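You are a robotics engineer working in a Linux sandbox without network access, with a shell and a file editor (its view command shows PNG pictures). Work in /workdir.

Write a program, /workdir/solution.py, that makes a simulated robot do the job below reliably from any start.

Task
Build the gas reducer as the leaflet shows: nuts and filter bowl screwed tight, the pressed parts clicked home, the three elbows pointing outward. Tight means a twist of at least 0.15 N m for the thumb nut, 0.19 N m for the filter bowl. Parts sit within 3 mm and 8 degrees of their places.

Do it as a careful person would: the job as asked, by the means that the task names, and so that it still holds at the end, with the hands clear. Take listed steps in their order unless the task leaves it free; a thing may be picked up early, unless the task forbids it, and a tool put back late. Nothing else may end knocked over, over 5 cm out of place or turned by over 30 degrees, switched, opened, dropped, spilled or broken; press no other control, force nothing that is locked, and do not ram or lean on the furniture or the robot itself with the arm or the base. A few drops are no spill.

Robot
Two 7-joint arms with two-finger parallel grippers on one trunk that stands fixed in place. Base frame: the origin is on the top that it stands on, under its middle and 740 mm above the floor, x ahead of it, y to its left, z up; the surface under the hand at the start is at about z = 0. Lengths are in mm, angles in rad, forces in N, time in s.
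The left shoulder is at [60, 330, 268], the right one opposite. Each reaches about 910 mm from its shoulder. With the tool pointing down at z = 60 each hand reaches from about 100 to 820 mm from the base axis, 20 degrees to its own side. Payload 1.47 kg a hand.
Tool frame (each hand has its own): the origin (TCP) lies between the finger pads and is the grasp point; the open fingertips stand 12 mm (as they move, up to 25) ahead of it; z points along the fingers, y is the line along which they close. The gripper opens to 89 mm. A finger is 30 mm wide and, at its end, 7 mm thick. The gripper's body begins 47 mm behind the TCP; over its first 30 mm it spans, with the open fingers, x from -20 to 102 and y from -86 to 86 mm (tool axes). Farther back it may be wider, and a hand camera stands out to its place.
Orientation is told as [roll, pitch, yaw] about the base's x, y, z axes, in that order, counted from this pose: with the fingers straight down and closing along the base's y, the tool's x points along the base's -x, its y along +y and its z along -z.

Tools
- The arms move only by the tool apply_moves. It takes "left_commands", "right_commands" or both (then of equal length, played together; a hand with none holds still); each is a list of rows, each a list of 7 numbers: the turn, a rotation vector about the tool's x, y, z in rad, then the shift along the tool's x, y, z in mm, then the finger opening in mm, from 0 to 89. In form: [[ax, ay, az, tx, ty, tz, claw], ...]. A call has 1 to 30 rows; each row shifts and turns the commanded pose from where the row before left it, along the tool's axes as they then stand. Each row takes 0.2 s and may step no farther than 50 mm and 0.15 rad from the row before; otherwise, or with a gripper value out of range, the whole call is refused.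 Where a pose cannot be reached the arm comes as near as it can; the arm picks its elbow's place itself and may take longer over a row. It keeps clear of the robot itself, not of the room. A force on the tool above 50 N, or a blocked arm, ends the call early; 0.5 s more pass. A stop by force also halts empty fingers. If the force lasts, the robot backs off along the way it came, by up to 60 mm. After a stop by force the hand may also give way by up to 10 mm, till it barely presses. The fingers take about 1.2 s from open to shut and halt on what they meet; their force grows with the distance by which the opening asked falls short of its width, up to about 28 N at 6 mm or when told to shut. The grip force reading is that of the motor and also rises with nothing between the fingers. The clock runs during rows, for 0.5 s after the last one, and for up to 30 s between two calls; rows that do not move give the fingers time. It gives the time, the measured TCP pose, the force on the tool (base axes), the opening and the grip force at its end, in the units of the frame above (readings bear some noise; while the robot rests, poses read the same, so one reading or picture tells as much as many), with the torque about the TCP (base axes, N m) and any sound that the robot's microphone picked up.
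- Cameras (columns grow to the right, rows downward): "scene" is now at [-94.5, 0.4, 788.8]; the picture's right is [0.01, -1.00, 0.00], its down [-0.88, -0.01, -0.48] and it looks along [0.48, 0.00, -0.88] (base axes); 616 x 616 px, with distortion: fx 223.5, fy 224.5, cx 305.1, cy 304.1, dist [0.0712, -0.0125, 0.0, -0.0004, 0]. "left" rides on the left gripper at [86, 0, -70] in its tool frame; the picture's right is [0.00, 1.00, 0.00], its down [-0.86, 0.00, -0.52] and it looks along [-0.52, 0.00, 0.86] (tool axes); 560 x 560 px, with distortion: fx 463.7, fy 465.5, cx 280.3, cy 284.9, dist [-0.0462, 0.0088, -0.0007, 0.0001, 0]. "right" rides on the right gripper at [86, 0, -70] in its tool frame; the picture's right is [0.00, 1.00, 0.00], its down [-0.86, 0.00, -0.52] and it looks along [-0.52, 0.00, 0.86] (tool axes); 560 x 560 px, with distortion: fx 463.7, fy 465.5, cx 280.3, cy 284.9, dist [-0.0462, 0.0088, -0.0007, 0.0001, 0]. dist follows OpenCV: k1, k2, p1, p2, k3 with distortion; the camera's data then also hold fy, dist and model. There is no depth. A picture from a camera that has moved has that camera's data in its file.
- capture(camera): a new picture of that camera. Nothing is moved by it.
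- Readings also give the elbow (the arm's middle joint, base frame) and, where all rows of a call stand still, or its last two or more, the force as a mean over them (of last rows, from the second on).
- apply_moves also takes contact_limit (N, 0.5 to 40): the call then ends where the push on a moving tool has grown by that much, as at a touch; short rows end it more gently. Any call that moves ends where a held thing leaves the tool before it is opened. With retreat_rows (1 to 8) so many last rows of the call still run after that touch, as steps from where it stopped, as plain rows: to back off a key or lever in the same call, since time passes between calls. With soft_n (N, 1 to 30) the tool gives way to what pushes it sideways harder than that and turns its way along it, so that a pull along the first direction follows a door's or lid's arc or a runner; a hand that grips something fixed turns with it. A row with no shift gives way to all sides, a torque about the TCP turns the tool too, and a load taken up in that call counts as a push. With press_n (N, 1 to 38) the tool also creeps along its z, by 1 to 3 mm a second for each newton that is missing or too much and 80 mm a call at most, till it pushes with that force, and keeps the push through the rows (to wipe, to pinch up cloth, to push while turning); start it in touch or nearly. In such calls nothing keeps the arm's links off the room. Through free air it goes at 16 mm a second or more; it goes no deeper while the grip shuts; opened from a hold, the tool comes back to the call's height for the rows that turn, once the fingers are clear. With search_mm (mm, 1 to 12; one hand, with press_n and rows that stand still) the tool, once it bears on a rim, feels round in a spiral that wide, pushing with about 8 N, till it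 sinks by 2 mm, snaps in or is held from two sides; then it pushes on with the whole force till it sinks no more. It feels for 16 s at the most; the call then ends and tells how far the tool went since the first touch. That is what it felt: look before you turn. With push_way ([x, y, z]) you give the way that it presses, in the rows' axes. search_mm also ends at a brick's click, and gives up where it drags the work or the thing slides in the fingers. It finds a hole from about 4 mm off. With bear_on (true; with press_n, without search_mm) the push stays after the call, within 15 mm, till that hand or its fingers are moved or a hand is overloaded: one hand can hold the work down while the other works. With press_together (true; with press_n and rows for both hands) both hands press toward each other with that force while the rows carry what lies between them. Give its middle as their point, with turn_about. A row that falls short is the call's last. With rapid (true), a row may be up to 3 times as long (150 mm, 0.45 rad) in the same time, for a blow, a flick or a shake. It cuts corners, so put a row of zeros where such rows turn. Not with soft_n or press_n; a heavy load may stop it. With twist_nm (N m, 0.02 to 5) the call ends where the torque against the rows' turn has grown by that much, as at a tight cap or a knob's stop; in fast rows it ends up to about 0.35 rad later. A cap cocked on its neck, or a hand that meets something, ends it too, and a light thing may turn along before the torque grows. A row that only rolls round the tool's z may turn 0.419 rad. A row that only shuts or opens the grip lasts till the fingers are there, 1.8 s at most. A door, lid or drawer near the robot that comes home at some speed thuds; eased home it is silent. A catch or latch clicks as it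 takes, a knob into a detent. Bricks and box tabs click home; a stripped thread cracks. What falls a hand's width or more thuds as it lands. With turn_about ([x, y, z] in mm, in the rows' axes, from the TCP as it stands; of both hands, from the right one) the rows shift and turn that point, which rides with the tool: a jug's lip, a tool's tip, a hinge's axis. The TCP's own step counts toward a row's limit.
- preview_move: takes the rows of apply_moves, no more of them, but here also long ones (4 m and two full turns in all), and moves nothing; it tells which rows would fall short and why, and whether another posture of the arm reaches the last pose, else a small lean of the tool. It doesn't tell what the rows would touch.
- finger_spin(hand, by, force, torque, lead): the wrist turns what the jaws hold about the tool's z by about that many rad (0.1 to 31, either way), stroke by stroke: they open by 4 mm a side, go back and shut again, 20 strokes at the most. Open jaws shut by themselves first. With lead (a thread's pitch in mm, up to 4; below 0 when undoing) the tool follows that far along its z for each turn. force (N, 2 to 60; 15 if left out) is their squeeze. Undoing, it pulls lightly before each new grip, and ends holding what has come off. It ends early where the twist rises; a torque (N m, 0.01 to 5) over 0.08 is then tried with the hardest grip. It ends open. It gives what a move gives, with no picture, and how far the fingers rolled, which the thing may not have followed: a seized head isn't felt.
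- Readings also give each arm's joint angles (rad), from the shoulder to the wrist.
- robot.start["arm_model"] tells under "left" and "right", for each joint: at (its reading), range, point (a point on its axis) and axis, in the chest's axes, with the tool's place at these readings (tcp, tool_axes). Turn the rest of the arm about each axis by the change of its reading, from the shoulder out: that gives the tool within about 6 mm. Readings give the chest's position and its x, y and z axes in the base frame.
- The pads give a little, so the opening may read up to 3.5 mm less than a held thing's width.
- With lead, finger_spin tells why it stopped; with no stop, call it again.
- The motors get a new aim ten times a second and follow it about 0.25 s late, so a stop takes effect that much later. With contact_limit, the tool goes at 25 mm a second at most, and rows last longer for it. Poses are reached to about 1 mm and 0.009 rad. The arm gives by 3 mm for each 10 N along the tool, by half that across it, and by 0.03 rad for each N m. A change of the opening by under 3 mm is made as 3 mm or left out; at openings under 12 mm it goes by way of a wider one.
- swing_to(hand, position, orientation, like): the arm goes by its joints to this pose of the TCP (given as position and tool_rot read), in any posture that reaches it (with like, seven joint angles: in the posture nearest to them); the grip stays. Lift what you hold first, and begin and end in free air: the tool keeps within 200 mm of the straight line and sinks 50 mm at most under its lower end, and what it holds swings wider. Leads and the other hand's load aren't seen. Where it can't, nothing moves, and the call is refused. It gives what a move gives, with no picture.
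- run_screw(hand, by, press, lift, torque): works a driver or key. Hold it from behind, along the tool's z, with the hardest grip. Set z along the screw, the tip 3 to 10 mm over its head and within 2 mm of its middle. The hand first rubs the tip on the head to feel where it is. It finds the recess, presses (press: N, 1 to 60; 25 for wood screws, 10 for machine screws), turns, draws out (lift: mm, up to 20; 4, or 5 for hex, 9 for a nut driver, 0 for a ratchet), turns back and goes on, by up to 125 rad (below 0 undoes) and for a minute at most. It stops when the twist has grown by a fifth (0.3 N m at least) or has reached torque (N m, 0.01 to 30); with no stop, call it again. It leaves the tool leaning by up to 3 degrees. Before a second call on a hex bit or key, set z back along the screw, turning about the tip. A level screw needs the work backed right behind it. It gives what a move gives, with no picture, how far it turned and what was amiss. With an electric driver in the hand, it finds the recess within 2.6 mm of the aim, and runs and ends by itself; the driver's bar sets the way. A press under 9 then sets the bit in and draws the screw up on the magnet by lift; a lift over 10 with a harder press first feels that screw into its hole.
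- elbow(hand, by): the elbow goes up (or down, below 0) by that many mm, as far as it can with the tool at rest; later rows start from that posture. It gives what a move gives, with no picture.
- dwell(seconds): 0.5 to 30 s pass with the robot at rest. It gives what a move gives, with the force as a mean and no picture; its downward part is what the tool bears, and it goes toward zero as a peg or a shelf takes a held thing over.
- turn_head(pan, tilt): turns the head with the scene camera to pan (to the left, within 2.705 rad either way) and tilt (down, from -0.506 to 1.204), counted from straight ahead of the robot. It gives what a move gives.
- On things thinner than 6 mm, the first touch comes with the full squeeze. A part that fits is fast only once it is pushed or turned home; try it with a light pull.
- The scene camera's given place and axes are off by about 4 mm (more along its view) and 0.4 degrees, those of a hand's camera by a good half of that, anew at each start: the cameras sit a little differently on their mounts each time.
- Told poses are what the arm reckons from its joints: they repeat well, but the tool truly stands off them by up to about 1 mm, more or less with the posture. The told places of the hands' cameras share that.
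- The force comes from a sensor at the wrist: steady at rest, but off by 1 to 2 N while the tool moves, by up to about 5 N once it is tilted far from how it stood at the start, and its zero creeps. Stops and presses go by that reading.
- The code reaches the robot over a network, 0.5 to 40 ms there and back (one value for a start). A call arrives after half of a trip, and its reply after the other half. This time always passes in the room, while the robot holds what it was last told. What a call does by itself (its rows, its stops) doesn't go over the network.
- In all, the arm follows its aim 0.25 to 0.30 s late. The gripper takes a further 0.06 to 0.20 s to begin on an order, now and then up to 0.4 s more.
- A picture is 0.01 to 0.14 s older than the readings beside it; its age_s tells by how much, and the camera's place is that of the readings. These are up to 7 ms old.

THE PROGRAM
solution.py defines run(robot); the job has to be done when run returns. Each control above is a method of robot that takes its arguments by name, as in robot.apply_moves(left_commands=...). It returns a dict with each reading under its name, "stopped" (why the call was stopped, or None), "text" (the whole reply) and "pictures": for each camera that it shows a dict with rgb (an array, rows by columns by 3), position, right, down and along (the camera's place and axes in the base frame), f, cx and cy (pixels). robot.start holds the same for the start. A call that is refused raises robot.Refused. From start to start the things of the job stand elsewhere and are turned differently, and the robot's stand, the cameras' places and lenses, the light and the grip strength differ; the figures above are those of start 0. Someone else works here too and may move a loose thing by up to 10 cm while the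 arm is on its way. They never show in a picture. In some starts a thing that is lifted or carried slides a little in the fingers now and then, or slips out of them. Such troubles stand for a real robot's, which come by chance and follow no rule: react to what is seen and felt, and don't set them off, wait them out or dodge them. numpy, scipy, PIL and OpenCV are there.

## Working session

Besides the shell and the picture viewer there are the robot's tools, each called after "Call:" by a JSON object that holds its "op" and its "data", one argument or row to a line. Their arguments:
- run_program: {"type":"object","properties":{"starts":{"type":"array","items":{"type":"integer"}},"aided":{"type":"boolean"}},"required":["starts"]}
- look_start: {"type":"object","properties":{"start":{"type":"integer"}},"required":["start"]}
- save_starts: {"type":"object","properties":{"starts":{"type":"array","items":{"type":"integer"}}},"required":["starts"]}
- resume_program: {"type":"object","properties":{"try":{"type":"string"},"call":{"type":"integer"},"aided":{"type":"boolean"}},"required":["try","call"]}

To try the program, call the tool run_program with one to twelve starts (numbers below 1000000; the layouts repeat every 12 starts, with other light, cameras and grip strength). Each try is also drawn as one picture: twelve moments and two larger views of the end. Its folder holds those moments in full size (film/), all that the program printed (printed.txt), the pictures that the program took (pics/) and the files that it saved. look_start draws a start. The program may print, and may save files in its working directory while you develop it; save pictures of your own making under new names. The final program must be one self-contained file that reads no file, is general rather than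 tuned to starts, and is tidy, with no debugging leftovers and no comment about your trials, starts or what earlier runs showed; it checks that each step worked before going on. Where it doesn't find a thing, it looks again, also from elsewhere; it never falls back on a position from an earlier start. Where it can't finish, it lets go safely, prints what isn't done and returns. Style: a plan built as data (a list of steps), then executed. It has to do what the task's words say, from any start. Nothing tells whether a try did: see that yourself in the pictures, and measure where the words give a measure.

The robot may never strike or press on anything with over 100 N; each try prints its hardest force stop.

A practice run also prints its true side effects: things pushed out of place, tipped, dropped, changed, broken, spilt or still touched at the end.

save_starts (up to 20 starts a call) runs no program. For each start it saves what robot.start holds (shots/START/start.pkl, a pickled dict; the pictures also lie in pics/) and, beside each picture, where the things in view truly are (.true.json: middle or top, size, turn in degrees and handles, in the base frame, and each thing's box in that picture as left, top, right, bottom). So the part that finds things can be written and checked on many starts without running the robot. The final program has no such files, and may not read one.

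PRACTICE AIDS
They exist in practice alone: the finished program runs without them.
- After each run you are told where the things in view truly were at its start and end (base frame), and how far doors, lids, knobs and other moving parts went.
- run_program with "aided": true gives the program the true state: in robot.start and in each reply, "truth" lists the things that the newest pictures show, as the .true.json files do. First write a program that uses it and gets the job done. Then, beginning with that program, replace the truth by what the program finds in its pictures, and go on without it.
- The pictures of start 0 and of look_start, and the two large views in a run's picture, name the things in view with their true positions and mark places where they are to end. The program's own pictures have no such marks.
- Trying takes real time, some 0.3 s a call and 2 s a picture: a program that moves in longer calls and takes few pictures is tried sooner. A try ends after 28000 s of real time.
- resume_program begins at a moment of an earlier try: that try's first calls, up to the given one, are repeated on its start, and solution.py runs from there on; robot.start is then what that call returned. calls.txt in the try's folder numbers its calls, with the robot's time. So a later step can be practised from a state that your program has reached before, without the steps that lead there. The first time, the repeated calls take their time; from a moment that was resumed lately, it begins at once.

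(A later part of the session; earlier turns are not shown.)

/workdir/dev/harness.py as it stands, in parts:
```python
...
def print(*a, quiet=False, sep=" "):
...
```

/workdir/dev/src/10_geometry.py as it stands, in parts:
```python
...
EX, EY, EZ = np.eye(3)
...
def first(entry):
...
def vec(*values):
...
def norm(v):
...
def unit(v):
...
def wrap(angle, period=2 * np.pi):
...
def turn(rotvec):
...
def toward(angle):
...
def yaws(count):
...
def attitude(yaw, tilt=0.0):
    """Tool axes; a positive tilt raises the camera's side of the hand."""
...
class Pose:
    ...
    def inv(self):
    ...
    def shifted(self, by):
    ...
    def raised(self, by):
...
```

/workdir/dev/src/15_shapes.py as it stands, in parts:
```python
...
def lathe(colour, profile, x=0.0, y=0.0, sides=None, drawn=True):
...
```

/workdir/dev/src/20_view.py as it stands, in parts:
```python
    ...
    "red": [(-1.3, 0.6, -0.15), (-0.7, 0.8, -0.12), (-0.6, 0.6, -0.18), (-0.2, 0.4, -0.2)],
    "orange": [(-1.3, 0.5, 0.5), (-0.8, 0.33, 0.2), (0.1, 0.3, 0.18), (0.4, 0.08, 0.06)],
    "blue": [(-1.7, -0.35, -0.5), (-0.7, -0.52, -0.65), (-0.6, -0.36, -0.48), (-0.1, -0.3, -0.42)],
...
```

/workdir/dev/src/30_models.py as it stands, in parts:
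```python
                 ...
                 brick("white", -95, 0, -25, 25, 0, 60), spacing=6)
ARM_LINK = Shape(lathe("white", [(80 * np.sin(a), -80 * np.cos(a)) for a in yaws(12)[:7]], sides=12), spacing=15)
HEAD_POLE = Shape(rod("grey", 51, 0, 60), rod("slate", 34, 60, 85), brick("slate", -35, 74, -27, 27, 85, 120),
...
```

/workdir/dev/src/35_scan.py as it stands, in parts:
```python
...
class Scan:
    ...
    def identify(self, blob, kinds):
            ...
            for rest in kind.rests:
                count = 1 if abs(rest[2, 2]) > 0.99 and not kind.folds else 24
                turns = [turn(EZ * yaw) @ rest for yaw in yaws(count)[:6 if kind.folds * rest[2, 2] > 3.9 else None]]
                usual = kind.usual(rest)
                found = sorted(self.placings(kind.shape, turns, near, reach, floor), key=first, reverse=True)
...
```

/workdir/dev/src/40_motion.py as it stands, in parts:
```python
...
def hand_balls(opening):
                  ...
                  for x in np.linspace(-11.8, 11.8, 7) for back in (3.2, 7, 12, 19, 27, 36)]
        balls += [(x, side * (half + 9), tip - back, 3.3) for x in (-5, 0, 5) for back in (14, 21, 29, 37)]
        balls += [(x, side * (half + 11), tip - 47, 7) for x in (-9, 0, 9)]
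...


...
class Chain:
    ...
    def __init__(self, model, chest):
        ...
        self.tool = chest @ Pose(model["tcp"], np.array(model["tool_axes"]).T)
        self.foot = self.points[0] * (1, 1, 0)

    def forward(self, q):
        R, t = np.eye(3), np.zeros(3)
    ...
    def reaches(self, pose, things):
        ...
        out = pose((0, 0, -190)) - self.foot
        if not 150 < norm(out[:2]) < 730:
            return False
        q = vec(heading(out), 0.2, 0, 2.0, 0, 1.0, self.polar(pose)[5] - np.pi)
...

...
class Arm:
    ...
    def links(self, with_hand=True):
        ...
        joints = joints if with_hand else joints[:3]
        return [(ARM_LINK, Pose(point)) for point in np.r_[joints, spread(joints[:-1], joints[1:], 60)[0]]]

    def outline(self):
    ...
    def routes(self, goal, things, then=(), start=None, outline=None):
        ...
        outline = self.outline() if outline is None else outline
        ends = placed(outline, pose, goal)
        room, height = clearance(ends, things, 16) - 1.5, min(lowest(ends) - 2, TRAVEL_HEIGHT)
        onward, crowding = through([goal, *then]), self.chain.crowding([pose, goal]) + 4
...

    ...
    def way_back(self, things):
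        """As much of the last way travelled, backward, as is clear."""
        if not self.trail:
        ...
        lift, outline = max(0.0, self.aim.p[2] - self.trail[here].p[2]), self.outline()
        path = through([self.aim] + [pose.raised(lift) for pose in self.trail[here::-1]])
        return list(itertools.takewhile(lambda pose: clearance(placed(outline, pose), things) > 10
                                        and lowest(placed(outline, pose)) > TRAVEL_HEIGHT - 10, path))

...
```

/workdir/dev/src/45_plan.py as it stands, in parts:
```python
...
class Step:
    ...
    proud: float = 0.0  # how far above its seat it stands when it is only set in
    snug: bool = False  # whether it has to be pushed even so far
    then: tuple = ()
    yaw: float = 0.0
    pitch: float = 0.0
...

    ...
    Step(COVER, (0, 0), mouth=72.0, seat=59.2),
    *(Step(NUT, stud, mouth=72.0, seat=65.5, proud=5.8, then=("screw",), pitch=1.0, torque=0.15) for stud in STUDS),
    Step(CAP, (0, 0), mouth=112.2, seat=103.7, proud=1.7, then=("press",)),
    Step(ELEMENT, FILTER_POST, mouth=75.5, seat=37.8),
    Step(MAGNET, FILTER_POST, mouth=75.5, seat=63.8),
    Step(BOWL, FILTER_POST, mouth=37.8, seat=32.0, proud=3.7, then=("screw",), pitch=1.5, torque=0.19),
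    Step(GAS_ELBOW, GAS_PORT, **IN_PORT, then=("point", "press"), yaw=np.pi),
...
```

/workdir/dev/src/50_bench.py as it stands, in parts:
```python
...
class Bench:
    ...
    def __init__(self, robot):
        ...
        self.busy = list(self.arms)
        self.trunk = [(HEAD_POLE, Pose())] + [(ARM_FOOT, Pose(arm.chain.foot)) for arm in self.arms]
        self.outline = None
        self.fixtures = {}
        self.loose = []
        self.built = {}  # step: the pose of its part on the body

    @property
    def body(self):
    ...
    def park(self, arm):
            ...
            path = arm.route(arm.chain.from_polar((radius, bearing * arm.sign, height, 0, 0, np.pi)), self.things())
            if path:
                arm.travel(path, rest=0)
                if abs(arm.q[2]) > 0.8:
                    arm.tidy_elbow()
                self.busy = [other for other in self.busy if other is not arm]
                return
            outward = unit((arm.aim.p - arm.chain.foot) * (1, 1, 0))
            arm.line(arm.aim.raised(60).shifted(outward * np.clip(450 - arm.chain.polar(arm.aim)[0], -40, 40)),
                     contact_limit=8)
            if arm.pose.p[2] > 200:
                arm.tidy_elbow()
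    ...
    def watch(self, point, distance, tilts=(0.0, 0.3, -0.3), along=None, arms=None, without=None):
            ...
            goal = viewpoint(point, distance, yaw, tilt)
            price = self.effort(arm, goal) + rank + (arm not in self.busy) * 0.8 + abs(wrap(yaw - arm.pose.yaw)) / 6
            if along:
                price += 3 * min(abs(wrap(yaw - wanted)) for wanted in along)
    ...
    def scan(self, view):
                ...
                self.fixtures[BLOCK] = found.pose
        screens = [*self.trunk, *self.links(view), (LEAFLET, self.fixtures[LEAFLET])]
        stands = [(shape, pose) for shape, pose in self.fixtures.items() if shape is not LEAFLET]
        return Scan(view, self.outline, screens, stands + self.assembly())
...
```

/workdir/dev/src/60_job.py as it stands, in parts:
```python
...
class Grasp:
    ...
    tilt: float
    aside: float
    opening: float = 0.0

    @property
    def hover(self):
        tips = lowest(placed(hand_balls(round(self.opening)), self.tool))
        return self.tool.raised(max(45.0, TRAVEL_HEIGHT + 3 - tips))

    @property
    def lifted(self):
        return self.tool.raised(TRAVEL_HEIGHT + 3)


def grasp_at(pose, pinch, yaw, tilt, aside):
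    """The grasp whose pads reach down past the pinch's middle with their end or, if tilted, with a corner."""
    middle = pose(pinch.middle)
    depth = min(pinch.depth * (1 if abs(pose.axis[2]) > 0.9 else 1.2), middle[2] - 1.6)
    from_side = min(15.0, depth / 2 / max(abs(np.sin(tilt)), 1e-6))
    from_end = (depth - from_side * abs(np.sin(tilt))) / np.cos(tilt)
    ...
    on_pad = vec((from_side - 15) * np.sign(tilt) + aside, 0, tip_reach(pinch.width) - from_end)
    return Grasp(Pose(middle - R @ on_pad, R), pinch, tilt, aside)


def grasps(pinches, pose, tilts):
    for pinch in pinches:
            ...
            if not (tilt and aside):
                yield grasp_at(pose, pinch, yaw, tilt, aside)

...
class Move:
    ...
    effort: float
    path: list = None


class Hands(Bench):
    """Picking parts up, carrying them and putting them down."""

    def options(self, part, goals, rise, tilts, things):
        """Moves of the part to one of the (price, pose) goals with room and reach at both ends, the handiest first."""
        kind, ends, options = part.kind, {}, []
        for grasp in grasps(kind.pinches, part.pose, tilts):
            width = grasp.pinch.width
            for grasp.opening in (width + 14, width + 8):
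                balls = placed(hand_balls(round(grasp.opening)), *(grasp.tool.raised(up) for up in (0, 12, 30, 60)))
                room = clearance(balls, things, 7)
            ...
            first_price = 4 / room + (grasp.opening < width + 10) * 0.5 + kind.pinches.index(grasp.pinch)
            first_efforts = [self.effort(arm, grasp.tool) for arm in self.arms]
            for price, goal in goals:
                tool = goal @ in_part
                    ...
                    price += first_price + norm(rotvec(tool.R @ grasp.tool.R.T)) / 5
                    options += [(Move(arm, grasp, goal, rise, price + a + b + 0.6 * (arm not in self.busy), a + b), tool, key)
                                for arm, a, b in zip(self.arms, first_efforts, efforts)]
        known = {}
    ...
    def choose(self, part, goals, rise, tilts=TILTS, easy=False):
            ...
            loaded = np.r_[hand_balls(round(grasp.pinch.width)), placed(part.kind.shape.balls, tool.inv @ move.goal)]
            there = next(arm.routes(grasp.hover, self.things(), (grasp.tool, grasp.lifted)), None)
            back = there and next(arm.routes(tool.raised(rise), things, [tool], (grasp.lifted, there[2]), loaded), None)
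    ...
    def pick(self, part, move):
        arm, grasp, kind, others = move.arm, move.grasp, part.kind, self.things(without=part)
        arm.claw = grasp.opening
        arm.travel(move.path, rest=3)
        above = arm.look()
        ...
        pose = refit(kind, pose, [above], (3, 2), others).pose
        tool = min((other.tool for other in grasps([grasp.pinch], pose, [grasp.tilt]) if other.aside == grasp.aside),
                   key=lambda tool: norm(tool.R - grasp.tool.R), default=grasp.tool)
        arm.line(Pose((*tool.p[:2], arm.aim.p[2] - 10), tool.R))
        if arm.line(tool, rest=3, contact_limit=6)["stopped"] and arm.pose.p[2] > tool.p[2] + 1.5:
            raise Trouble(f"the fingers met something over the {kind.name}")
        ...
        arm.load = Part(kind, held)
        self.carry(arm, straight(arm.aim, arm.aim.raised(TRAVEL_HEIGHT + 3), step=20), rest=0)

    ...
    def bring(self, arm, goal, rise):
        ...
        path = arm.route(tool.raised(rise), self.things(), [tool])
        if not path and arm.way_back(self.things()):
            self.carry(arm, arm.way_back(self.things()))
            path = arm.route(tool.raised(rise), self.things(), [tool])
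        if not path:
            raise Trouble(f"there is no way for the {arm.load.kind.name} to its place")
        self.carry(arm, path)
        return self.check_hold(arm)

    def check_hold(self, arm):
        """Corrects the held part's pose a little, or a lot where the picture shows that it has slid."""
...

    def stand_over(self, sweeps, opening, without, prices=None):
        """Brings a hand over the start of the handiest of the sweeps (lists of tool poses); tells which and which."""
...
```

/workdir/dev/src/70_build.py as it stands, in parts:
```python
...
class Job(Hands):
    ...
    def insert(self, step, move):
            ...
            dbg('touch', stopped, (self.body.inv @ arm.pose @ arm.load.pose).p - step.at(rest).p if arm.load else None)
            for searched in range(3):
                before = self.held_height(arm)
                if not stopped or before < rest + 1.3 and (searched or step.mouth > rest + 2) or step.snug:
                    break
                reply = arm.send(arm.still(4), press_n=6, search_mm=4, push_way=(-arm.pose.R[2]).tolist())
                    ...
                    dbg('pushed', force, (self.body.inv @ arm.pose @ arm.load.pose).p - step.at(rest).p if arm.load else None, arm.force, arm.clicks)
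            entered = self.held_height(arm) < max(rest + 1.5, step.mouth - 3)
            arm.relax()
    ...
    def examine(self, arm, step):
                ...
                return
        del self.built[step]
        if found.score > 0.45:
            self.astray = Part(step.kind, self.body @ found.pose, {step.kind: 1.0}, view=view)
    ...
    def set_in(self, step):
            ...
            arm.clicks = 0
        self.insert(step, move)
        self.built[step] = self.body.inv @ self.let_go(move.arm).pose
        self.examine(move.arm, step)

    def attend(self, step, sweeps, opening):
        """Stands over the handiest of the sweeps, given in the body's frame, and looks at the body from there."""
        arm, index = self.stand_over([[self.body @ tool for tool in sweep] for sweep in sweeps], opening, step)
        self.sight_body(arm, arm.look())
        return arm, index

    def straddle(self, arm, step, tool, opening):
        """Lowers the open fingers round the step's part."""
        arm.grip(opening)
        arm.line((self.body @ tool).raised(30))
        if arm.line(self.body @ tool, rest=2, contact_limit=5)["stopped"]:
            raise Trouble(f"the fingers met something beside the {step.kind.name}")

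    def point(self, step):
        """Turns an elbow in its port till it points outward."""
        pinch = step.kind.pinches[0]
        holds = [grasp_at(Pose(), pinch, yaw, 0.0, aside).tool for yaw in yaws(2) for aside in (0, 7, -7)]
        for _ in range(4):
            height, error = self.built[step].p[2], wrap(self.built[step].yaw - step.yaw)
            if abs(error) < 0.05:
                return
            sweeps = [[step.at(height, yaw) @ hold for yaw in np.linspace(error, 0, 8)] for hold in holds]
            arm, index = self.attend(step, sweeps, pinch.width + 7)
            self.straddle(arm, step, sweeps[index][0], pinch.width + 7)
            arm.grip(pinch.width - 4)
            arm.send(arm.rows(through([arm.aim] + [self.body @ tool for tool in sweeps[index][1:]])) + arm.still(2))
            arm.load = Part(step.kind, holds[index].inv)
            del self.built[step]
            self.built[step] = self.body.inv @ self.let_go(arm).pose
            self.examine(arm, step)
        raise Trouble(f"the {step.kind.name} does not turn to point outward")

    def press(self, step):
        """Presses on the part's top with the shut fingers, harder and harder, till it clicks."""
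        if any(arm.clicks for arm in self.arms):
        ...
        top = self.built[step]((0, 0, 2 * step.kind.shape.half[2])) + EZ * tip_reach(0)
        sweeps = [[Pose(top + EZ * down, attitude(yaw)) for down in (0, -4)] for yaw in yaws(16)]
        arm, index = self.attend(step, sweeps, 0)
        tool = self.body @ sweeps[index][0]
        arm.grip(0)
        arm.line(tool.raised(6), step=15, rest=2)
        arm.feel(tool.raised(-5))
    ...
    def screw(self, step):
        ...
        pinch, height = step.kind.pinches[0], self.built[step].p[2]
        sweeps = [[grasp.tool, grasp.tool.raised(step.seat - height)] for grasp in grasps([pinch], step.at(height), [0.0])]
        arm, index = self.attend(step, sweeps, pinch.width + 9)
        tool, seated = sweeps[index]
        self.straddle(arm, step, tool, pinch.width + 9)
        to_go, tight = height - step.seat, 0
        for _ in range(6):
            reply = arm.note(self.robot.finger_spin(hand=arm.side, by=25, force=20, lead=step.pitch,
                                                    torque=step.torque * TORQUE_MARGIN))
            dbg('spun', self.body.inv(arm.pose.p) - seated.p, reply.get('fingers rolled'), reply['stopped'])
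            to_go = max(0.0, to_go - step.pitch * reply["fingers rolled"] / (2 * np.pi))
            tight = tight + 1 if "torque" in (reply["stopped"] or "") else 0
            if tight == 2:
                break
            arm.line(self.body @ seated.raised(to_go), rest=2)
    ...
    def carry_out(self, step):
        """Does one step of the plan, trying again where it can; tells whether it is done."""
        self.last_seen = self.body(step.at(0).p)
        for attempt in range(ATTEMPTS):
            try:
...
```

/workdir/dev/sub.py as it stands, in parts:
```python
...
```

Call:
{"op": "run_program", "data": {
  "starts": [27],
  "aided": true
}}

```text
start 27: the program ran to its end; ended at 113 s after 68 calls; force stops 0; side effects: none; picture: runs/027_start27/film.png
truly, at the start (base frame, mm): valve pin middle [387.0, 286.0, 7.0], turned -27.0 degrees; valve lever middle [175.0, 300.0, 4.0], turned 175.0 degrees; diaphragm middle [220.0, 470.0, 11.0], turned 126.0 degrees; main spring middle [466.0, 154.0, 15.0], turned 151.0 degrees; spring seat middle [337.0, 313.0, 7.0], turned -76.0 degrees; reducer cover middle [358.0, 522.0, 27.0], turned -62.0 degrees; filter element middle [368.0, 387.0, 13.0], turned 39.0 degrees; ring magnet middle [435.0, 313.0, 5.0], turned -144.0 degrees; thumb nut middle [363.0, -229.0, 7.0], turned -166.0 degrees; thumb nut middle [368.0, -79.0, 7.0], turned 166.0 degrees; thumb nut middle [347.0, -312.0, 7.0], turned 166.0 degrees; thumb nut middle [372.0, -130.0, 7.0], turned -100.0 degrees; adjuster cap middle [477.0, 51.0, 7.0], turned 84.0 degrees; filter bowl middle [472.0, 421.0, 19.0], turned 179.0 degrees; water elbow middle [147.0, -139.0, 9.0], turned -121.0 degrees; water elbow middle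 [439.0, -77.0, 9.0], turned -119.0 degrees
truly, at the end (base frame, mm): valve pin middle [387.0, 286.0, 7.0], turned -27.0 degrees; valve lever middle [175.0, 300.0, 4.0], turned 175.0 degrees; main spring middle [466.0, 154.0, 15.0], turned 151.0 degrees; spring seat middle [337.0, 313.0, 7.0], turned -76.0 degrees; reducer cover middle [358.0, 522.0, 27.0], turned -62.0 degrees; filter element middle [368.0, 387.0, 13.0], turned 39.0 degrees; ring magnet middle [435.0, 313.0, 5.0], turned -144.0 degrees; thumb nut middle [363.0, -229.0, 7.0], turned -166.0 degrees; thumb nut middle [368.0, -79.0, 7.0], turned 166.0 degrees; thumb nut middle [347.0, -312.0, 7.0], turned 166.0 degrees; thumb nut middle [372.0, -130.0, 7.0], turned -100.0 degrees; adjuster cap middle [477.0, 51.0, 7.0], turned 84.0 degrees; filter bowl middle [472.0, 421.0, 19.0], turned 179.0 degrees; water elbow middle [147.0, -139.0, 9.0], turned -121.0 degrees; water elbow middle [439.0, -77.0, 9.0], turned -119.0 degrees; gas elbow middle [139.0, 83.0, 8.0], turned 34.0 degrees
no go right -0.6
right -0.3 (32, 92, 92, 69, 17, 'gap', 5, False, False) (50, 78, 79, 56, 35, 'gap', 5, False, False) (75, 94, 94, 71, 61, 'gap', 5, False, False) (110, 104, 104, 81, 96, 'gap', 4, False, False) (150, 80, 81, 58, 136, 'gap', 5, False, False)
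right 0 (32, 88, 89, 66, 17, 'gap', 5, False, False) (50, 78, 78, 55, 36, 'gap', 5, False, False) (75, 92, 93, 70, 61, 'gap', 6, False, False) (110, 102, 102, 79, 95, 'gap', 5, False, False) (150, 80, 81, 58, 135, 'gap', 5, False, False)
right 0.6 (32, 82, 83, 60, 17, 'gap', 5, False, False) (50, 78, 79, 56, 36, 'gap', 5, False, False) (75, 86, 86, 63, 60, 'gap', 5, False, False) (110, 96, 96, 73, 95, 'gap', 5, False, False) (150, 70, 70, 47, 135, 'gap', 3, False, False)
no go right 0.9
no go left -0.9
no go left 0.6
real 86s, in calls 83s, pictures 1
```

```bash
cd /workdir; cp -r dev/src dev/src_run23; cat > /tmp/p.py <<'E'
exec(open('/workdir/dev/sub.py').read())
sub('20','''(0.1, 0.3, 0.18), (0.4, 0.08, 0.06)],''','''(0.1, 0.3, 0.18), (0.4, 0.08, 0.06), (0.5, -0.14, -0.14)],''')
sub('30','''ARM_LINK = Shape(''','''# The robot keeps its hands out of these two: the room round each arm's foot, and round the other arm's shoulder.
FOOT_ZONE = Shape(*ARM_FOOT.pieces[::3], rod("white", 68, 100, 330),
                  lathe("white", [(52, 0), (64, 17), (71.5, 35), (73.5, 52), (73.5, 86), (70, 108), (62, 125)], 13, 0),
                  spacing=3)
SHOULDER_ZONE = Shape(lathe("white", [(68, 170), (112, 215), (112, 320), (68, 365)]), spacing=6)
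ARM_LINK = Shape(''')
sub('35','''                count = 1 if abs(rest[2, 2]) > 0.99 and not kind.folds else 24
                turns = [turn(EZ * yaw) @ rest for yaw in yaws(count)[:6 if kind.folds * rest[2, 2] > 3.9 else None]]
''','''                headings = yaws(24)
                if abs(rest[2, 2]) > 0.99:
                    headings = headings / kind.folds if kind.folds else [0]
                turns = [turn(EZ * yaw) @ rest for yaw in headings]
''')
sub('40','''        balls += [(x, side * (half + 9), tip - back, 3.3) for x in (-5, 0, 5) for back in (14, 21, 29, 37)]''',
 '''        balls += [(x, side * (half + 9.8), tip - back, 3.3) for x in (-7, 0, 7) for back in (12, 17, 23, 30, 37)]''')
sub('40','''        self.foot = self.points[0] * (1, 1, 0)
''','''        self.foot = self.points[0] * (1, 1, 0)
        self.neighbour = SHOULDER_ZONE, Pose(self.foot * (1, -1, 0))
''')
sub('40','''        if not 150 < norm(out[:2]) < 730:
''','''        if not 150 < norm(out[:2]) < 730 or clearance(placed(hand_balls(50), pose), [self.neighbour], 3) < 2:
''')
sub('40','''        ends = placed(outline, pose, goal)
''','''        ends, things = placed(outline, pose, goal), [*things, self.chain.neighbour]
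''')
sub('45','''    snug: bool = False  # whether it has to be pushed even so far
''','''    snug: bool = False  # whether it has to be pushed even so far
    leeway: float = 1.3  # how much too high it may be felt without a search for the way in
''')
sub('45','''    *(Step(NUT, stud, mouth=72.0, seat=65.5, proud=5.8, then=("screw",), pitch=1.0, torque=0.15) for stud in STUDS),
    Step(CAP, (0, 0), mouth=112.2, seat=103.7, proud=1.7, then=("press",)),''','''    *(Step(NUT, stud, mouth=72.0, seat=65.5, proud=5.8, leeway=-3, then=("screw",), pitch=1.0, torque=0.15)
      for stud in STUDS),
    Step(CAP, (0, 0), mouth=112.2, seat=103.1, proud=1.7, then=("press",)),''')
sub('45','''proud=3.7, then''','''proud=4.3, leeway=4, then''')
sub('50','''[(ARM_FOOT, Pose(arm.chain.foot)) for arm in self.arms]
''','''[(FOOT_ZONE, Pose(arm.chain.foot)) for arm in self.arms]
''')
sub('50','''        self.built = {}  # step: the pose of its part on the body
''','''        self.built = {}  # step: the pose of its part on the body
        self.tried = []  # the (arm, tool pose) pairs already used for the step in work
''')
sub('50','''            outward = unit((arm.aim.p - arm.chain.foot) * (1, 1, 0))
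            arm.line(arm.aim.raised(60).shifted(outward * np.clip(450 - arm.chain.polar(arm.aim)[0], -40, 40)),
                     contact_limit=8)
''','''            outward = unit((arm.aim.p - arm.chain.foot) * (1, 1, 0)) * np.clip(450 - arm.chain.polar(arm.aim)[0], -60, 60)
            path = arm.way_back(self.things()) or straight(arm.aim, arm.aim.raised(50).shifted(outward))
            arm.send(arm.rows(path) + arm.still(2), contact_limit=8)
''')
sub('40','''        path = through([self.aim] + [pose.raised(lift) for pose in self.trail[here::-1]])
''','''        path, self.trail = through([self.aim] + [pose.raised(lift) for pose in self.trail[here::-1][:10]]), []
''')
sub('40','''"""As much of the last way travelled, backward, as is clear."""''','''"""The end of the last way travelled, backward, as far as it is clear."""''')
sub('50','''        if path:
            arm.travel(path)
        return bool(path)
''','''        if path:
            self.tried.append((arm, goal))
            arm.travel(path)
        return bool(path)

    def staleness(self, arm, pose):
        """A price for doing once more what has been tried already."""
        return sum(6 * np.exp(-(norm(pose.p - old.p) / 50) ** 2 - (norm(pose.R - old.R) / 1.3) ** 2)
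                   for other, old in self.tried if other is arm)
''')
sub('50','''            price = self.effort(arm, goal) + rank + (arm not in self.busy) * 0.8 + abs(wrap(yaw - arm.pose.yaw)) / 6
''','''            price = self.effort(arm, goal) + self.staleness(arm, goal) + rank
            price += (arm not in self.busy) * 0.8 + abs(wrap(yaw - arm.pose.yaw)) / 6
''')
sub('50','''        screens = [*self.trunk, *self.links(view), (LEAFLET, self.fixtures[LEAFLET])]
''','''        screens = [(HEAD_POLE, Pose()), *self.links(view), (LEAFLET, self.fixtures[LEAFLET])]
''')
sub('40','''        return [(ARM_LINK, Pose(point)) for point in np.r_[joints, spread(joints[:-1], joints[1:], 60)[0]]]
''','''        points = np.r_[joints, spread(joints[:-1], joints[1:], 60)[0]]
        return [(ARM_FOOT, Pose(self.chain.foot))] + [(ARM_LINK, Pose(point)) for point in points]
''')
# ---- grasps
sub('60','''    aside: float
    opening: float = 0.0

    @property
    def hover(self):
        tips = lowest(placed(hand_balls(round(self.opening)), self.tool))
        return self.tool.raised(max(45.0, TRAVEL_HEIGHT + 3 - tips))

    @property
    def lifted(self):
        return self.tool.raised(TRAVEL_HEIGHT + 3)


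def grasp_at(pose, pinch, yaw, tilt, aside):''','''    aside: float
    cramped: bool  # close to the robot, a tilted hand holds back a little and comes and goes aslant
    opening: float = 0.0

    def above(self, by):
        return self.tool.raised(by).shifted(-1.3 * by * self.cramped * self.tool.axis * (1, 1, 0))

    @property
    def headroom(self):
        return max(45.0, TRAVEL_HEIGHT + 3 - lowest(placed(hand_balls(round(self.opening)), self.tool)))

    @property
    def lifted(self):
        return self.above(TRAVEL_HEIGHT + 3)


def grasp_at(pose, pinch, yaw, tilt, aside, cramped=False):''')
sub('60','''    from_side = min(15.0, depth / 2 / max(abs(np.sin(tilt)), 1e-6))''','''    from_side = min(15.0, depth * (0.85 if cramped else 0.5) / max(abs(np.sin(tilt)), 1e-6))''')
sub('60','''pinch, tilt, aside)


def grasps(pinches, pose, tilts):''','''pinch, tilt, aside, cramped)


def grasps(pinches, pose, tilts, cramped=False):''')
sub('60','''yield grasp_at(pose, pinch, yaw, tilt, aside)''','''yield grasp_at(pose, pinch, yaw, tilt, aside, cramped and abs(tilt) < 0.7)''')
sub('60','''    path: list = None

''','''    path: list = None


@dataclass
class Sweep:
    """Tool poses that an empty hand is to go through, coming down on the first."""
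    tools: list
    opening: float
    price: float = 0.0

''')
sub('60','''        for grasp in grasps(kind.pinches, part.pose, tilts):
            width''','''        cramped = clearance(placed(kind.shape.balls, part.pose), self.trunk, 40) < 40
        for grasp in grasps(kind.pinches, part.pose, tilts, cramped):
            width''')
sub('60','''*(grasp.tool.raised(up) for up in (0, 12, 30, 60)))''','''*map(grasp.above, (0, 12, 30, 60)))''')
sub('60','''            first_efforts = [self.effort(arm, grasp.tool) for arm in self.arms]
''','''            starts = [(arm, self.effort(arm, grasp.tool), self.staleness(arm, grasp.tool) + 0.6 * (arm not in self.busy))
                      for arm in self.arms]
''')
sub('60','''                    options += [(Move(arm, grasp, goal, rise, price + a + b + 0.6 * (arm not in self.busy), a + b), tool, key)
                                for arm, a, b in zip(self.arms, first_efforts, efforts)]''','''                    options += [(Move(arm, grasp, goal, rise, price + extra + a + b, a + b), tool, key)
                                for (arm, a, extra), b in zip(starts, efforts)]''')
sub('60','''arm.routes(grasp.hover, self.things()''','''arm.routes(grasp.above(grasp.headroom), self.things()''')
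sub('60','''        arm.claw = grasp.opening
        arm.travel(move.path, rest=3)''','''        self.tried.append((arm, grasp.tool))
        arm.claw = grasp.opening
        arm.travel(move.path, rest=3)''')
sub('60','''        tool = min((other.tool for other in grasps([grasp.pinch], pose, [grasp.tilt]) if other.aside == grasp.aside),
                   key=lambda tool: norm(tool.R - grasp.tool.R), default=grasp.tool)
        arm.line(Pose((*tool.p[:2], arm.aim.p[2] - 10), tool.R))
''','''        alike = [other.tool for other in grasps([grasp.pinch], pose, [grasp.tilt], grasp.cramped)
                 if other.aside == grasp.aside]
        tool = grasp.tool = min(alike, key=lambda other: norm(other.R - grasp.tool.R), default=grasp.tool)
        arm.line(grasp.above(grasp.headroom - 10))
''')
sub('60','''straight(arm.aim, arm.aim.raised(TRAVEL_HEIGHT + 3), step=20), rest=0)''','''straight(arm.aim, grasp.lifted, step=20), rest=0)''')
sub('60','''        if not path and arm.way_back(self.things()):
            self.carry(arm, arm.way_back(self.things()))
            path = arm.route(tool.raised(rise), self.things(), [tool])
        if not path:
            raise Trouble(f"there is no way for the {arm.load.kind.name} to its place")''','''        if not path:
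            self.park(arm)
            self.use(arm)
            path = arm.load and arm.route(tool.raised(rise), self.things(), [tool])
        if not path:
            raise Trouble("the part could not be brought to its place")''')
s=open('/workdir/dev/src/60_job.py').read()
i=s.index('    def stand_over(')
s=s[:i]+'''    def stand_over(self, sweeps, without, frame=Pose()):
        """Brings a hand over the start of the handiest of the sweeps; returns that arm and that sweep."""
        things, options = self.things(without), []
        for sweep in sweeps:
            tools = [frame @ tool for tool in sweep.tools]
            balls = hand_balls(round(sweep.opening))
            hover = tools[0].raised(max(45.0, TRAVEL_HEIGHT + 3 - lowest(placed(balls, tools[0]))))
            swept = placed(balls, *tools, tools[0].raised(8), tools[0].raised(20), hover)
            room = min(clearance(swept, things, 6), lowest(swept))
            for arm in self.arms if room > 0.8 else ():
                price = sweep.price + self.effort(arm, tools[0]) + self.effort(arm, tools[-1]) + self.staleness(arm, hover)
                price += 4 / room + (arm not in self.busy) + abs(wrap(hover.yaw - arm.pose.yaw)) / 3
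                options.append((price, arm, sweep, hover, tools))
        in_reach = (option for option in sorted(options, key=first) if option[1].chain.reaches(option[4][0], things))
        for _, arm, sweep, hover, tools in itertools.islice(in_reach, 24):
            if self.go(arm, hover, tools):
                return arm, sweep
        raise Trouble(f"the {without.kind.name} cannot be reached from above")

    def drag_clear(self, part):
        """Draws a part away from what it lies against, with the shut fingertips on its top."""
        shape, things, sweeps = part.kind.shape, self.things(without=part), []
        top = vec(*part.pose(shape.weight_centre)[:2], part.pose(shape.corners)[:, 2].max())
        for way in yaws(16):
            gaps = [clearance(placed(shape.balls, part.pose.shifted(toward(way) * by).raised(4)), things, 90)
                    for by in (0, 6, 20, 40)]
            if min(gaps[1:]) < min(gaps[0] - 0.5, 15):
                continue
            for roll, lean in itertools.product(yaws(4), (0, 0.6, -0.6)):
                R = attitude(way + roll) @ turn(EX * lean)
                start = Pose(top - R @ vec(0, 6.5 * np.sign(lean), tip_reach(0)), R)
                price = 3 * abs(np.cos(roll) if lean else np.sin(roll)) + 4 * bool(lean) - sum(np.sqrt(np.abs(gaps))) * 2
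                sweeps.append(Sweep([start.shifted(toward(way) * by) for by in (0, 20, 40)], 0, price))
        arm, sweep = self.stand_over(sweeps, part)
        self.still_there(part, part.pose, arm.look(), (12, 8, 5, 3, 2))
        start, _, end = sweep.tools
        arm.grip(0)
        arm.line(start.raised(5), rest=2, contact_limit=5)
        if arm.feel(start.raised(-4)):
            rows = arm.rows(straight(arm.aim, arm.aim.shifted(end.p - start.p), 2)) + arm.still(4)
            arm.send(rows, press_n=4, push_way=(-arm.pose.R[2]).tolist())
            arm.relax()
        arm.rise(TRAVEL_HEIGHT, rest=2)
        part.pose = part.pose.shifted((end.p - start.p) * 0.75)


'''
open('/workdir/dev/src/60_job.py','w').write(s)
# ---- building
sub('70','''            for searched in range(3):
                before = self.held_height(arm)
                if not stopped or before < rest + 1.3 and (searched or step.mouth > rest + 2) or step.snug:
''','''            for leeway in (step.leeway, 1.3, 1.3):
                before = self.held_height(arm)
                if not stopped or before < rest + leeway or step.snug:
''')
sub('70','''< max(rest + 1.5, step.mouth - 3)''','''< max(rest + 1.5, rest + step.leeway, step.mouth - 3)''')
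sub('70','''        self.insert(step, move)
        self.built[step] = self.body.inv @ self.let_go(move.arm).pose
        self.examine(move.arm, step)

    def attend(self, step, sweeps, opening):
        """Stands over the handiest of the sweeps, given in the body's frame, and looks at the body from there."""
        arm, index = self.stand_over([[self.body @ tool for tool in sweep] for sweep in sweeps], opening, step)
        self.sight_body(arm, arm.look())
        return arm, index

    def straddle(self, arm, step, tool, opening):
        """Lowers the open fingers round the step's part."""
        arm.grip(opening)
        arm.line((self.body @ tool).raised(30))
        if arm.line(self.body @ tool, rest=2, contact_limit=5)["stopped"]:
            raise Trouble(f"the fingers met something beside the {step.kind.name}")
''','''        try:
            self.insert(step, move)
            left_at = self.let_go(move.arm).pose
        except Trouble as trouble:
            if move.arm.load or norm((move.arm.pose.p - move.goal.p)[:2]) > 40:
                raise
            print(f"{step.kind.name}: {trouble} over its place")
            left_at = move.goal
            move.arm.rise(max(3.0, move.goal.p[2] + move.rise + 35 - move.arm.pose.p[2]))
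            move.arm.grip(move.grasp.pinch.width + 29)
        self.built[step] = self.body.inv @ left_at
        self.examine(move.arm, step)

    def attend(self, step, sweeps):
        """Stands over the handiest of the sweeps, given in the body's frame, and looks at the body from there."""
        arm, sweep = self.stand_over(sweeps, step, self.body)
        self.sight_body(arm, arm.look())
        arm.grip(sweep.opening)
        return arm, sweep

    def straddle(self, step, sweeps):
        """Lowers the open fingers round the step's part, to the start of the handiest of the sweeps."""
        arm, sweep = self.attend(step, sweeps)
        tool = self.body @ sweep.tools[0]
        arm.line(tool.raised(30))
        if arm.line(tool, rest=2, contact_limit=5)["stopped"]:
            raise Trouble(f"the fingers met something beside the {step.kind.name}")
        return arm, sweep

    def turnings(self, step):
        """Ways to turn an elbow in its port outward, wholly or in part."""
        height, error = self.built[step].p[2], wrap(self.built[step].yaw - step.yaw)
        shares = (0, 0.3, 0.5, 0.7) if abs(error) > 0.4 else (0,)
        for pinch, yaw, aside, left in itertools.product(step.kind.pinches, yaws(2), (0, 6, -6, 10, -10), shares):
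            hold = grasp_at(Pose(), pinch, yaw, 0.0, aside).tool
            yield Sweep([step.at(height, angle) @ hold for angle in np.linspace(error, error * left, 8)],
                        pinch.width + 7, 6 * left + abs(aside) / 10 + 2 * step.kind.pinches.index(pinch))
''')
s=open('/workdir/dev/src/70_build.py').read()
i=s.index('        pinch = step.kind.pinches[0]\n        holds'); k=s.index('            del self.built[step]\n            self.built[step] = self.body.inv @ self.let_go(arm)')
s=s[:i]+'''        for _ in range(6):
            if abs(wrap(self.built[step].yaw - step.yaw)) < 0.05:
                return
            arm, sweep = self.straddle(step, self.turnings(step))
            arm.grip(sweep.opening - 11)
            arm.send(arm.rows(through([arm.aim] + [self.body @ tool for tool in sweep.tools[1:]])) + arm.still(2))
            arm.load = Part(step.kind, sweep.tools[0].inv @ self.built.pop(step))
'''+s[k+len('            del self.built[step]\n'):]
open('/workdir/dev/src/70_build.py','w').write(s)
sub('70','''        sweeps = [[Pose(top + EZ * down, attitude(yaw)) for down in (0, -4)] for yaw in yaws(16)]
        arm, index = self.attend(step, sweeps, 0)
        tool = self.body @ sweeps[index][0]
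        arm.grip(0)
''','''        to_go = max(0.5, self.built[step].p[2] - step.seat)
        arm, sweep = self.attend(step, [Sweep([Pose(top - EZ * down, attitude(yaw)) for down in (0, to_go)], 0)
                                        for yaw in yaws(16)])
        tool = self.body @ sweep.tools[0]
''')
sub('70','''        sweeps = [[grasp.tool, grasp.tool.raised(step.seat - height)] for grasp in grasps([pinch], step.at(height), [0.0])]
        arm, index = self.attend(step, sweeps, pinch.width + 9)
        tool, seated = sweeps[index]
        self.straddle(arm, step, tool, pinch.width + 9)
        to_go, tight = height - step.seat, 0
''','''        to_go, tight = height - step.seat, 0
        arm, sweep = self.straddle(step, [Sweep([grasp.tool, grasp.tool.raised(-to_go)], pinch.width + 9)
                                          for grasp in grasps([pinch], step.at(height), [0.0])])
        seated = sweep.tools[-1]
''')
sub('70','''        self.last_seen = self.body(step.at(0).p)
        for attempt''','''        self.last_seen, self.tried = self.body(step.at(0).p), []
        for attempt''')
E
python3 /tmp/p.py && cat > dev/dry.py <<'E'
"""Dry run of the planner: no pictures, no physics."""
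exec(open('/workdir/dev/tools.py').read())
VERB='-v' in sys.argv
def dbg(*a):
    if VERB or a[0] in('move','no move'): LOG.append(' '.join(map(str,a)))
LOG=[]
def send(self,rows,**o):
    poses=[];aim=self.aim
    for r in rows: aim=aim@Pose(r[3:6],turn(r[:3]));poses.append(aim)
    for p in poses:
        q=self.chain.solve(self.q,p)
        if q is not None: self.q=q
    self.pose=self.aim=aim;self.width=self.claw
    return dict(stopped=None,text='')
Arm.send=send;Arm.permits=lambda s,*l:True;Arm.look=lambda s:'view'
def tidy(s):
    like=s.chain.solve(s.q,s.pose,tidy=40)
    if like is not None: s.q=like
Arm.tidy_elbow=tidy
class Dry(Job):
    def find(s,kind,near):
        p=min((p for p in s.loose if p.kind is kind),key=lambda p:norm(p.middle-near),default=None)
        if not p: raise Trouble('missing')
        if not any(s.watch(p.middle,d,without=p) for d in(205,270)): raise Trouble('cannot watch')
        return p
    def pick(s,part,move):
        a,g=move.arm,move.grasp;s.tried.append((a,g.tool));a.claw=g.opening;a.travel(move.path);a.line(g.tool);a.grip(g.pinch.width)
        a.load=Part(part.kind,squared(g.tool.inv@part.pose,g.pinch));s.loose.remove(part);a.line(g.lifted)
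    def check_hold(s,a): pass
    def sight_body(s,*a): pass
    def examine(s,*a): pass
    def still_there(s,*a): LOG.append('DRAG')
    def insert(s,step,m): s.bring(m.arm,m.goal,m.rise);m.arm.line(m.goal@m.arm.load.pose.inv)
    def set_in(s,step):
        Job.set_in(s,step);s.built[step].p[2]=step.seat+step.proud
    def attend(s,step,sw):
        a,w=Job.attend(s,step,sw);LOG.append(f'attend {a.side} open {w.opening:.0f} price {w.price:.1f} room {clearance(placed(hand_balls(round(w.opening)),*[s.body@t for t in w.tools]),s.things(step)):.1f}');return a,w
    def press(s,step):
        try: Job.press(s,step)
        except Trouble as t:
            if 'click' not in str(t): raise
        s.built[step].p[2]=step.seat
    def screw(s,step):
        try: Job.screw(s,step)
        except AttributeError: s.built[step].p[2]=step.seat;s.busy[0].rise(50)
def dryjob(n,start):
    j=jobof(n,start);j.__class__=Dry
    for a in j.arms: j.park(a)
    return j
def dry(j,tag):
    for step in PLAN:
        LOG.clear();t=time.time();ok=j.carry_out(step)
        moves=[l for l in LOG if l.startswith('move')]
        if not ok or VERB or len(moves)>1 or 'DRAG' in LOG or time.time()-t>15 or sum('attend' in l for l in LOG)>2:
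            print(tag,step.kind.name,'OK' if ok else 'FAILED',f'{time.time()-t:.0f}s',' | '.join(l.split(' tries')[0] for l in LOG),flush=True)
        if not ok: j.built[step]=step.at(step.seat)
if __name__=='__main__':
    for a in sys.argv[1:]:
        if ':' in a: n,s=map(int,a.split(':'));dry(dryjob(n,s),a)
E
ls runs/022_*/state.pkl; (python3 dev/dry.py 23:31 -v | cut -c1-220) & python3 dev/dry.py 23:32 23:33 > /tmp/b.txt; wait; cat /tmp/b.txt | cut -c1-330
```

```text
runs/022_start10/state.pkl
runs/022_start11/state.pkl
runs/022_start5/state.pkl
runs/022_start7/state.pkl
runs/022_start8/state.pkl
23:31 inlet bung OK 15s ===== inlet bung | no move 0 | move right yaw -2.68 tilt -0.3 open 31.5 to [453. -62.   9.] yaw -2.36 | move right yaw -2.36 tilt 1.08 open 31.5 to [417. 119.  37.] yaw -3.67 | attend right open 0
23:31 temperature sensor OK 1s ===== temperature sensor | move left yaw 0.59 tilt 0.95 open 29.6 to [417.  83.  37.] yaw -4.39 | attend left open 0 price 0.0 room 16.9 | top -3.5 | pressed 12 -3.5 [0. 0. 0.] 0 | pressed 
23:31 valve pin OK 1s ===== valve pin | move left yaw -3.14 tilt 0.0 open 25.7 to [345. 117.  31.] yaw 1.57
23:31 valve lever OK 0s ===== valve lever | move left yaw -2.94 tilt 0.0 open 24.2 to [345.  88.  46.] yaw 1.57
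23:31 diaphragm OK 2s ===== diaphragm | move left yaw -2.36 tilt -0.3 open 30.7 to [345. 100.  55.] yaw -2.62
23:31 main spring OK 1s ===== main spring | move left yaw -3.67 tilt 0.0 open 38.3 to [345. 100.  59.] yaw -3.67
23:31 spring seat OK 1s ===== spring seat | move left yaw -2.62 tilt 0.0 open 38.9 to [345. 100.  83.] yaw -2.62
23:31 cover OK 1s ===== cover | move left yaw -3.9 tilt 0.0 open 51.4 to [345. 100.  60.] yaw -3.93
23:31 thumb nut OK 0s ===== thumb nut | move left yaw 1.57 tilt 0.0 open 34.1 to [384. 139.  72.] yaw 1.57 | attend left open 29 price 0.0 room 4.1
23:31 thumb nut OK 0s ===== thumb nut | move left yaw -3.4 tilt 0.0 open 34.1 to [306.  61.  72.] yaw -3.41 | attend left open 29 price 0.0 room 4.3
23:31 thumb nut OK 19s ===== thumb nut | move left yaw 1.31 tilt 0.0 open 34.1 to [307. 139.  72.] yaw 1.31 | attend left open 29 price 0.0 room 4.1
thumb nut: the thumb nut cannot be reached from above
23:31 thumb nut OK 68s ===== thumb nut | no move 31 | no move 31 | no move 31 | ===== thumb nut | no move 31 | move right yaw -3.93 tilt 0.0 open 34.1 to [ 480. -350.    0.] yaw -3.93 | no move 31 | move right yaw -2.36 
23:31 adjuster cap OK 2s ===== adjuster cap | move left yaw -3.67 tilt 0.0 open 34.7 to [345. 100. 106.] yaw -3.67 | attend left open 0 price 0.0 room 3.9 | top -3.3 | pressed 12 -3.3 [0. 0. 0.] 0 | pressed 18 -3.3 [0. 0
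23:31 filter element OK 1s ===== filter element | move left yaw 1.57 tilt 0.0 open 37.8 to [345. 187.  39.] yaw 1.57
ring magnet: the ring magnet cannot be reached from above
23:31 ring magnet OK 41s ===== ring magnet | no move 0 | no move 3 | no move 3 | ===== ring magnet | no move 0 | no move 3 | no move 3 | DRAG | move left yaw -3.4 tilt -0.6 open 34.7 to [345. 187.  65.] yaw -3.41
23:31 filter bowl OK 32s ===== filter bowl | no move 6 | move left yaw -2.24 tilt 0.8 open 51.5 to [498. 438.  19.] yaw -2.36 | move left yaw -2.36 tilt 0.95 open 51.5 to [345. 187.  37.] yaw -2.88 | attend left open 46 
23:31 gas elbow OK 1s ===== gas elbow | move left yaw -2.92 tilt 0.6 open 53.3 to [274. 100.  37.] yaw 1.22 | attend left open 25 price 0.0 room 5.3 | attend left open 0 price 0.0 room 14.1 | top -3.5 | pressed 12 -3.5 [
23:31 water elbow OK 1s ===== water elbow | move right yaw -0.7 tilt 0.95 open 53.3 to [367.  20.  37.] yaw -3.14 | attend right open 0 price 0.0 room 19.2 | top -3.5 | pressed 12 -3.5 [0. 0. 0.] 0 | pressed 18 -3.5 [0. 
23:31 water elbow OK 0s ===== water elbow | move right yaw -0.69 tilt 0.95 open 53.3 to [323.  20.  37.] yaw -3.14 | attend right open 0 price 0.0 room 19.2 | top -3.5 | pressed 12 -3.5 [0. 0. 0.] 0 | pressed 18 -3.5 [0.
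23:32 thumb nut OK 33s no move 0 | move left yaw -4.19 tilt -0.45 open 34.1 to [165. 100.   0.] yaw -4.19 | no move 31 | move left yaw 1.05 tilt -0.3 open 34.1 to [445.  -5.   0.] yaw 1.05 | move left yaw -3.14 tilt 0.0 open 34.1 to [307. 161.  72.] yaw -3.14 | attend left open 29 price 0.0 room 4.1
23:32 adjuster cap OK 13s no move 31 | move left yaw -3.4 tilt 0.0 open 34.7 to [410.  -5.   0.] yaw -3.4 | move left yaw 1.57 tilt 0.0 open 34.7 to [346. 200. 106.] yaw 1.57 | attend left open 0 price 0.0 room 3.9
23:32 filter bowl OK 44s no move 0 | no move 0 | no move 0 | DRAG | no move 0 | no move 0 | no move 0 | DRAG | no move 0 | move left yaw -1.56 tilt 0.0 open 51.5 to [ 470. -110.   19.] yaw -3.14 | move left yaw 0.0 tilt -0.6 open 51.5 to [346. 287.  37.] yaw -4.45 | attend left open 46 price 0.0 room 11.1
gas elbow: the gas elbow cannot be reached from above
gas elbow: the gas elbow cannot be reached from above
gas elbow: the gas elbow cannot be reached from above
gas elbow: the gas elbow cannot be reached from above
gas elbow: the gas elbow cannot be reached from above
23:32 gas elbow FAILED 93s no move 0 | no move 0 | no move 0 | no move 0 | DRAG | no move 0 | move left yaw -1.52 tilt 0.8 open 26.2 to [ 448. -126.    9.] yaw -4.58 | move left yaw -4.58 tilt 0.8 open 32.2 to [274. 200.  37.] yaw 1.05
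23:32 water elbow OK 14s no move 0 | move left yaw 1.5 tilt -0.45 open 53.3 to [426.   6.   9.] yaw -3.06 | move left yaw -3.06 tilt 0.8 open 53.3 to [368. 120.  37.] yaw -3.14 | attend left open 0 price 0.0 room 19.2
23:33 inlet bung OK 13s no move 0 | no move 0 | no move 0 | DRAG | move left yaw 1.3 tilt 0.95 open 31.5 to [417. 119.  36.] yaw -2.37 | attend left open 0 price 0.0 room 11.0
23:33 temperature sensor OK 9s no move 0 | move right yaw -1.92 tilt 0.0 open 29.6 to [ 445. -227.    9.] yaw -1.57 | move left yaw 1.57 tilt 0.95 open 29.6 to [417.  83.  36.] yaw -4.45 | attend left open 0 price 0.0 room 16.9
23:33 filter bowl OK 12s no move 0 | move right yaw -0.59 tilt 0.0 open 51.5 to [ 463. -263.   19.] yaw -3.93 | move left yaw -3.93 tilt 0.95 open 51.5 to [345. 187.  37.] yaw -3.4 | attend left open 46 price 0.0 room 7.3
gas elbow: the gas elbow cannot be reached from above
gas elbow: the gas elbow cannot be reached from above
gas elbow: the gas elbow cannot be reached from above
gas elbow: the gas elbow cannot be reached from above
gas elbow: the gas elbow cannot be reached from above
23:33 gas elbow FAILED 2s move right yaw -1.15 tilt 0.8 open 53.3 to [274. 100.  36.] yaw 0.17
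23:33 water elbow OK 7s no move 0 | no move 0 | no move 0 | DRAG | move right yaw -0.18 tilt 0.8 open 47.3 to [367.  20.  36.] yaw -3.14 | attend right open 0 price 0.0 room 18.6
```

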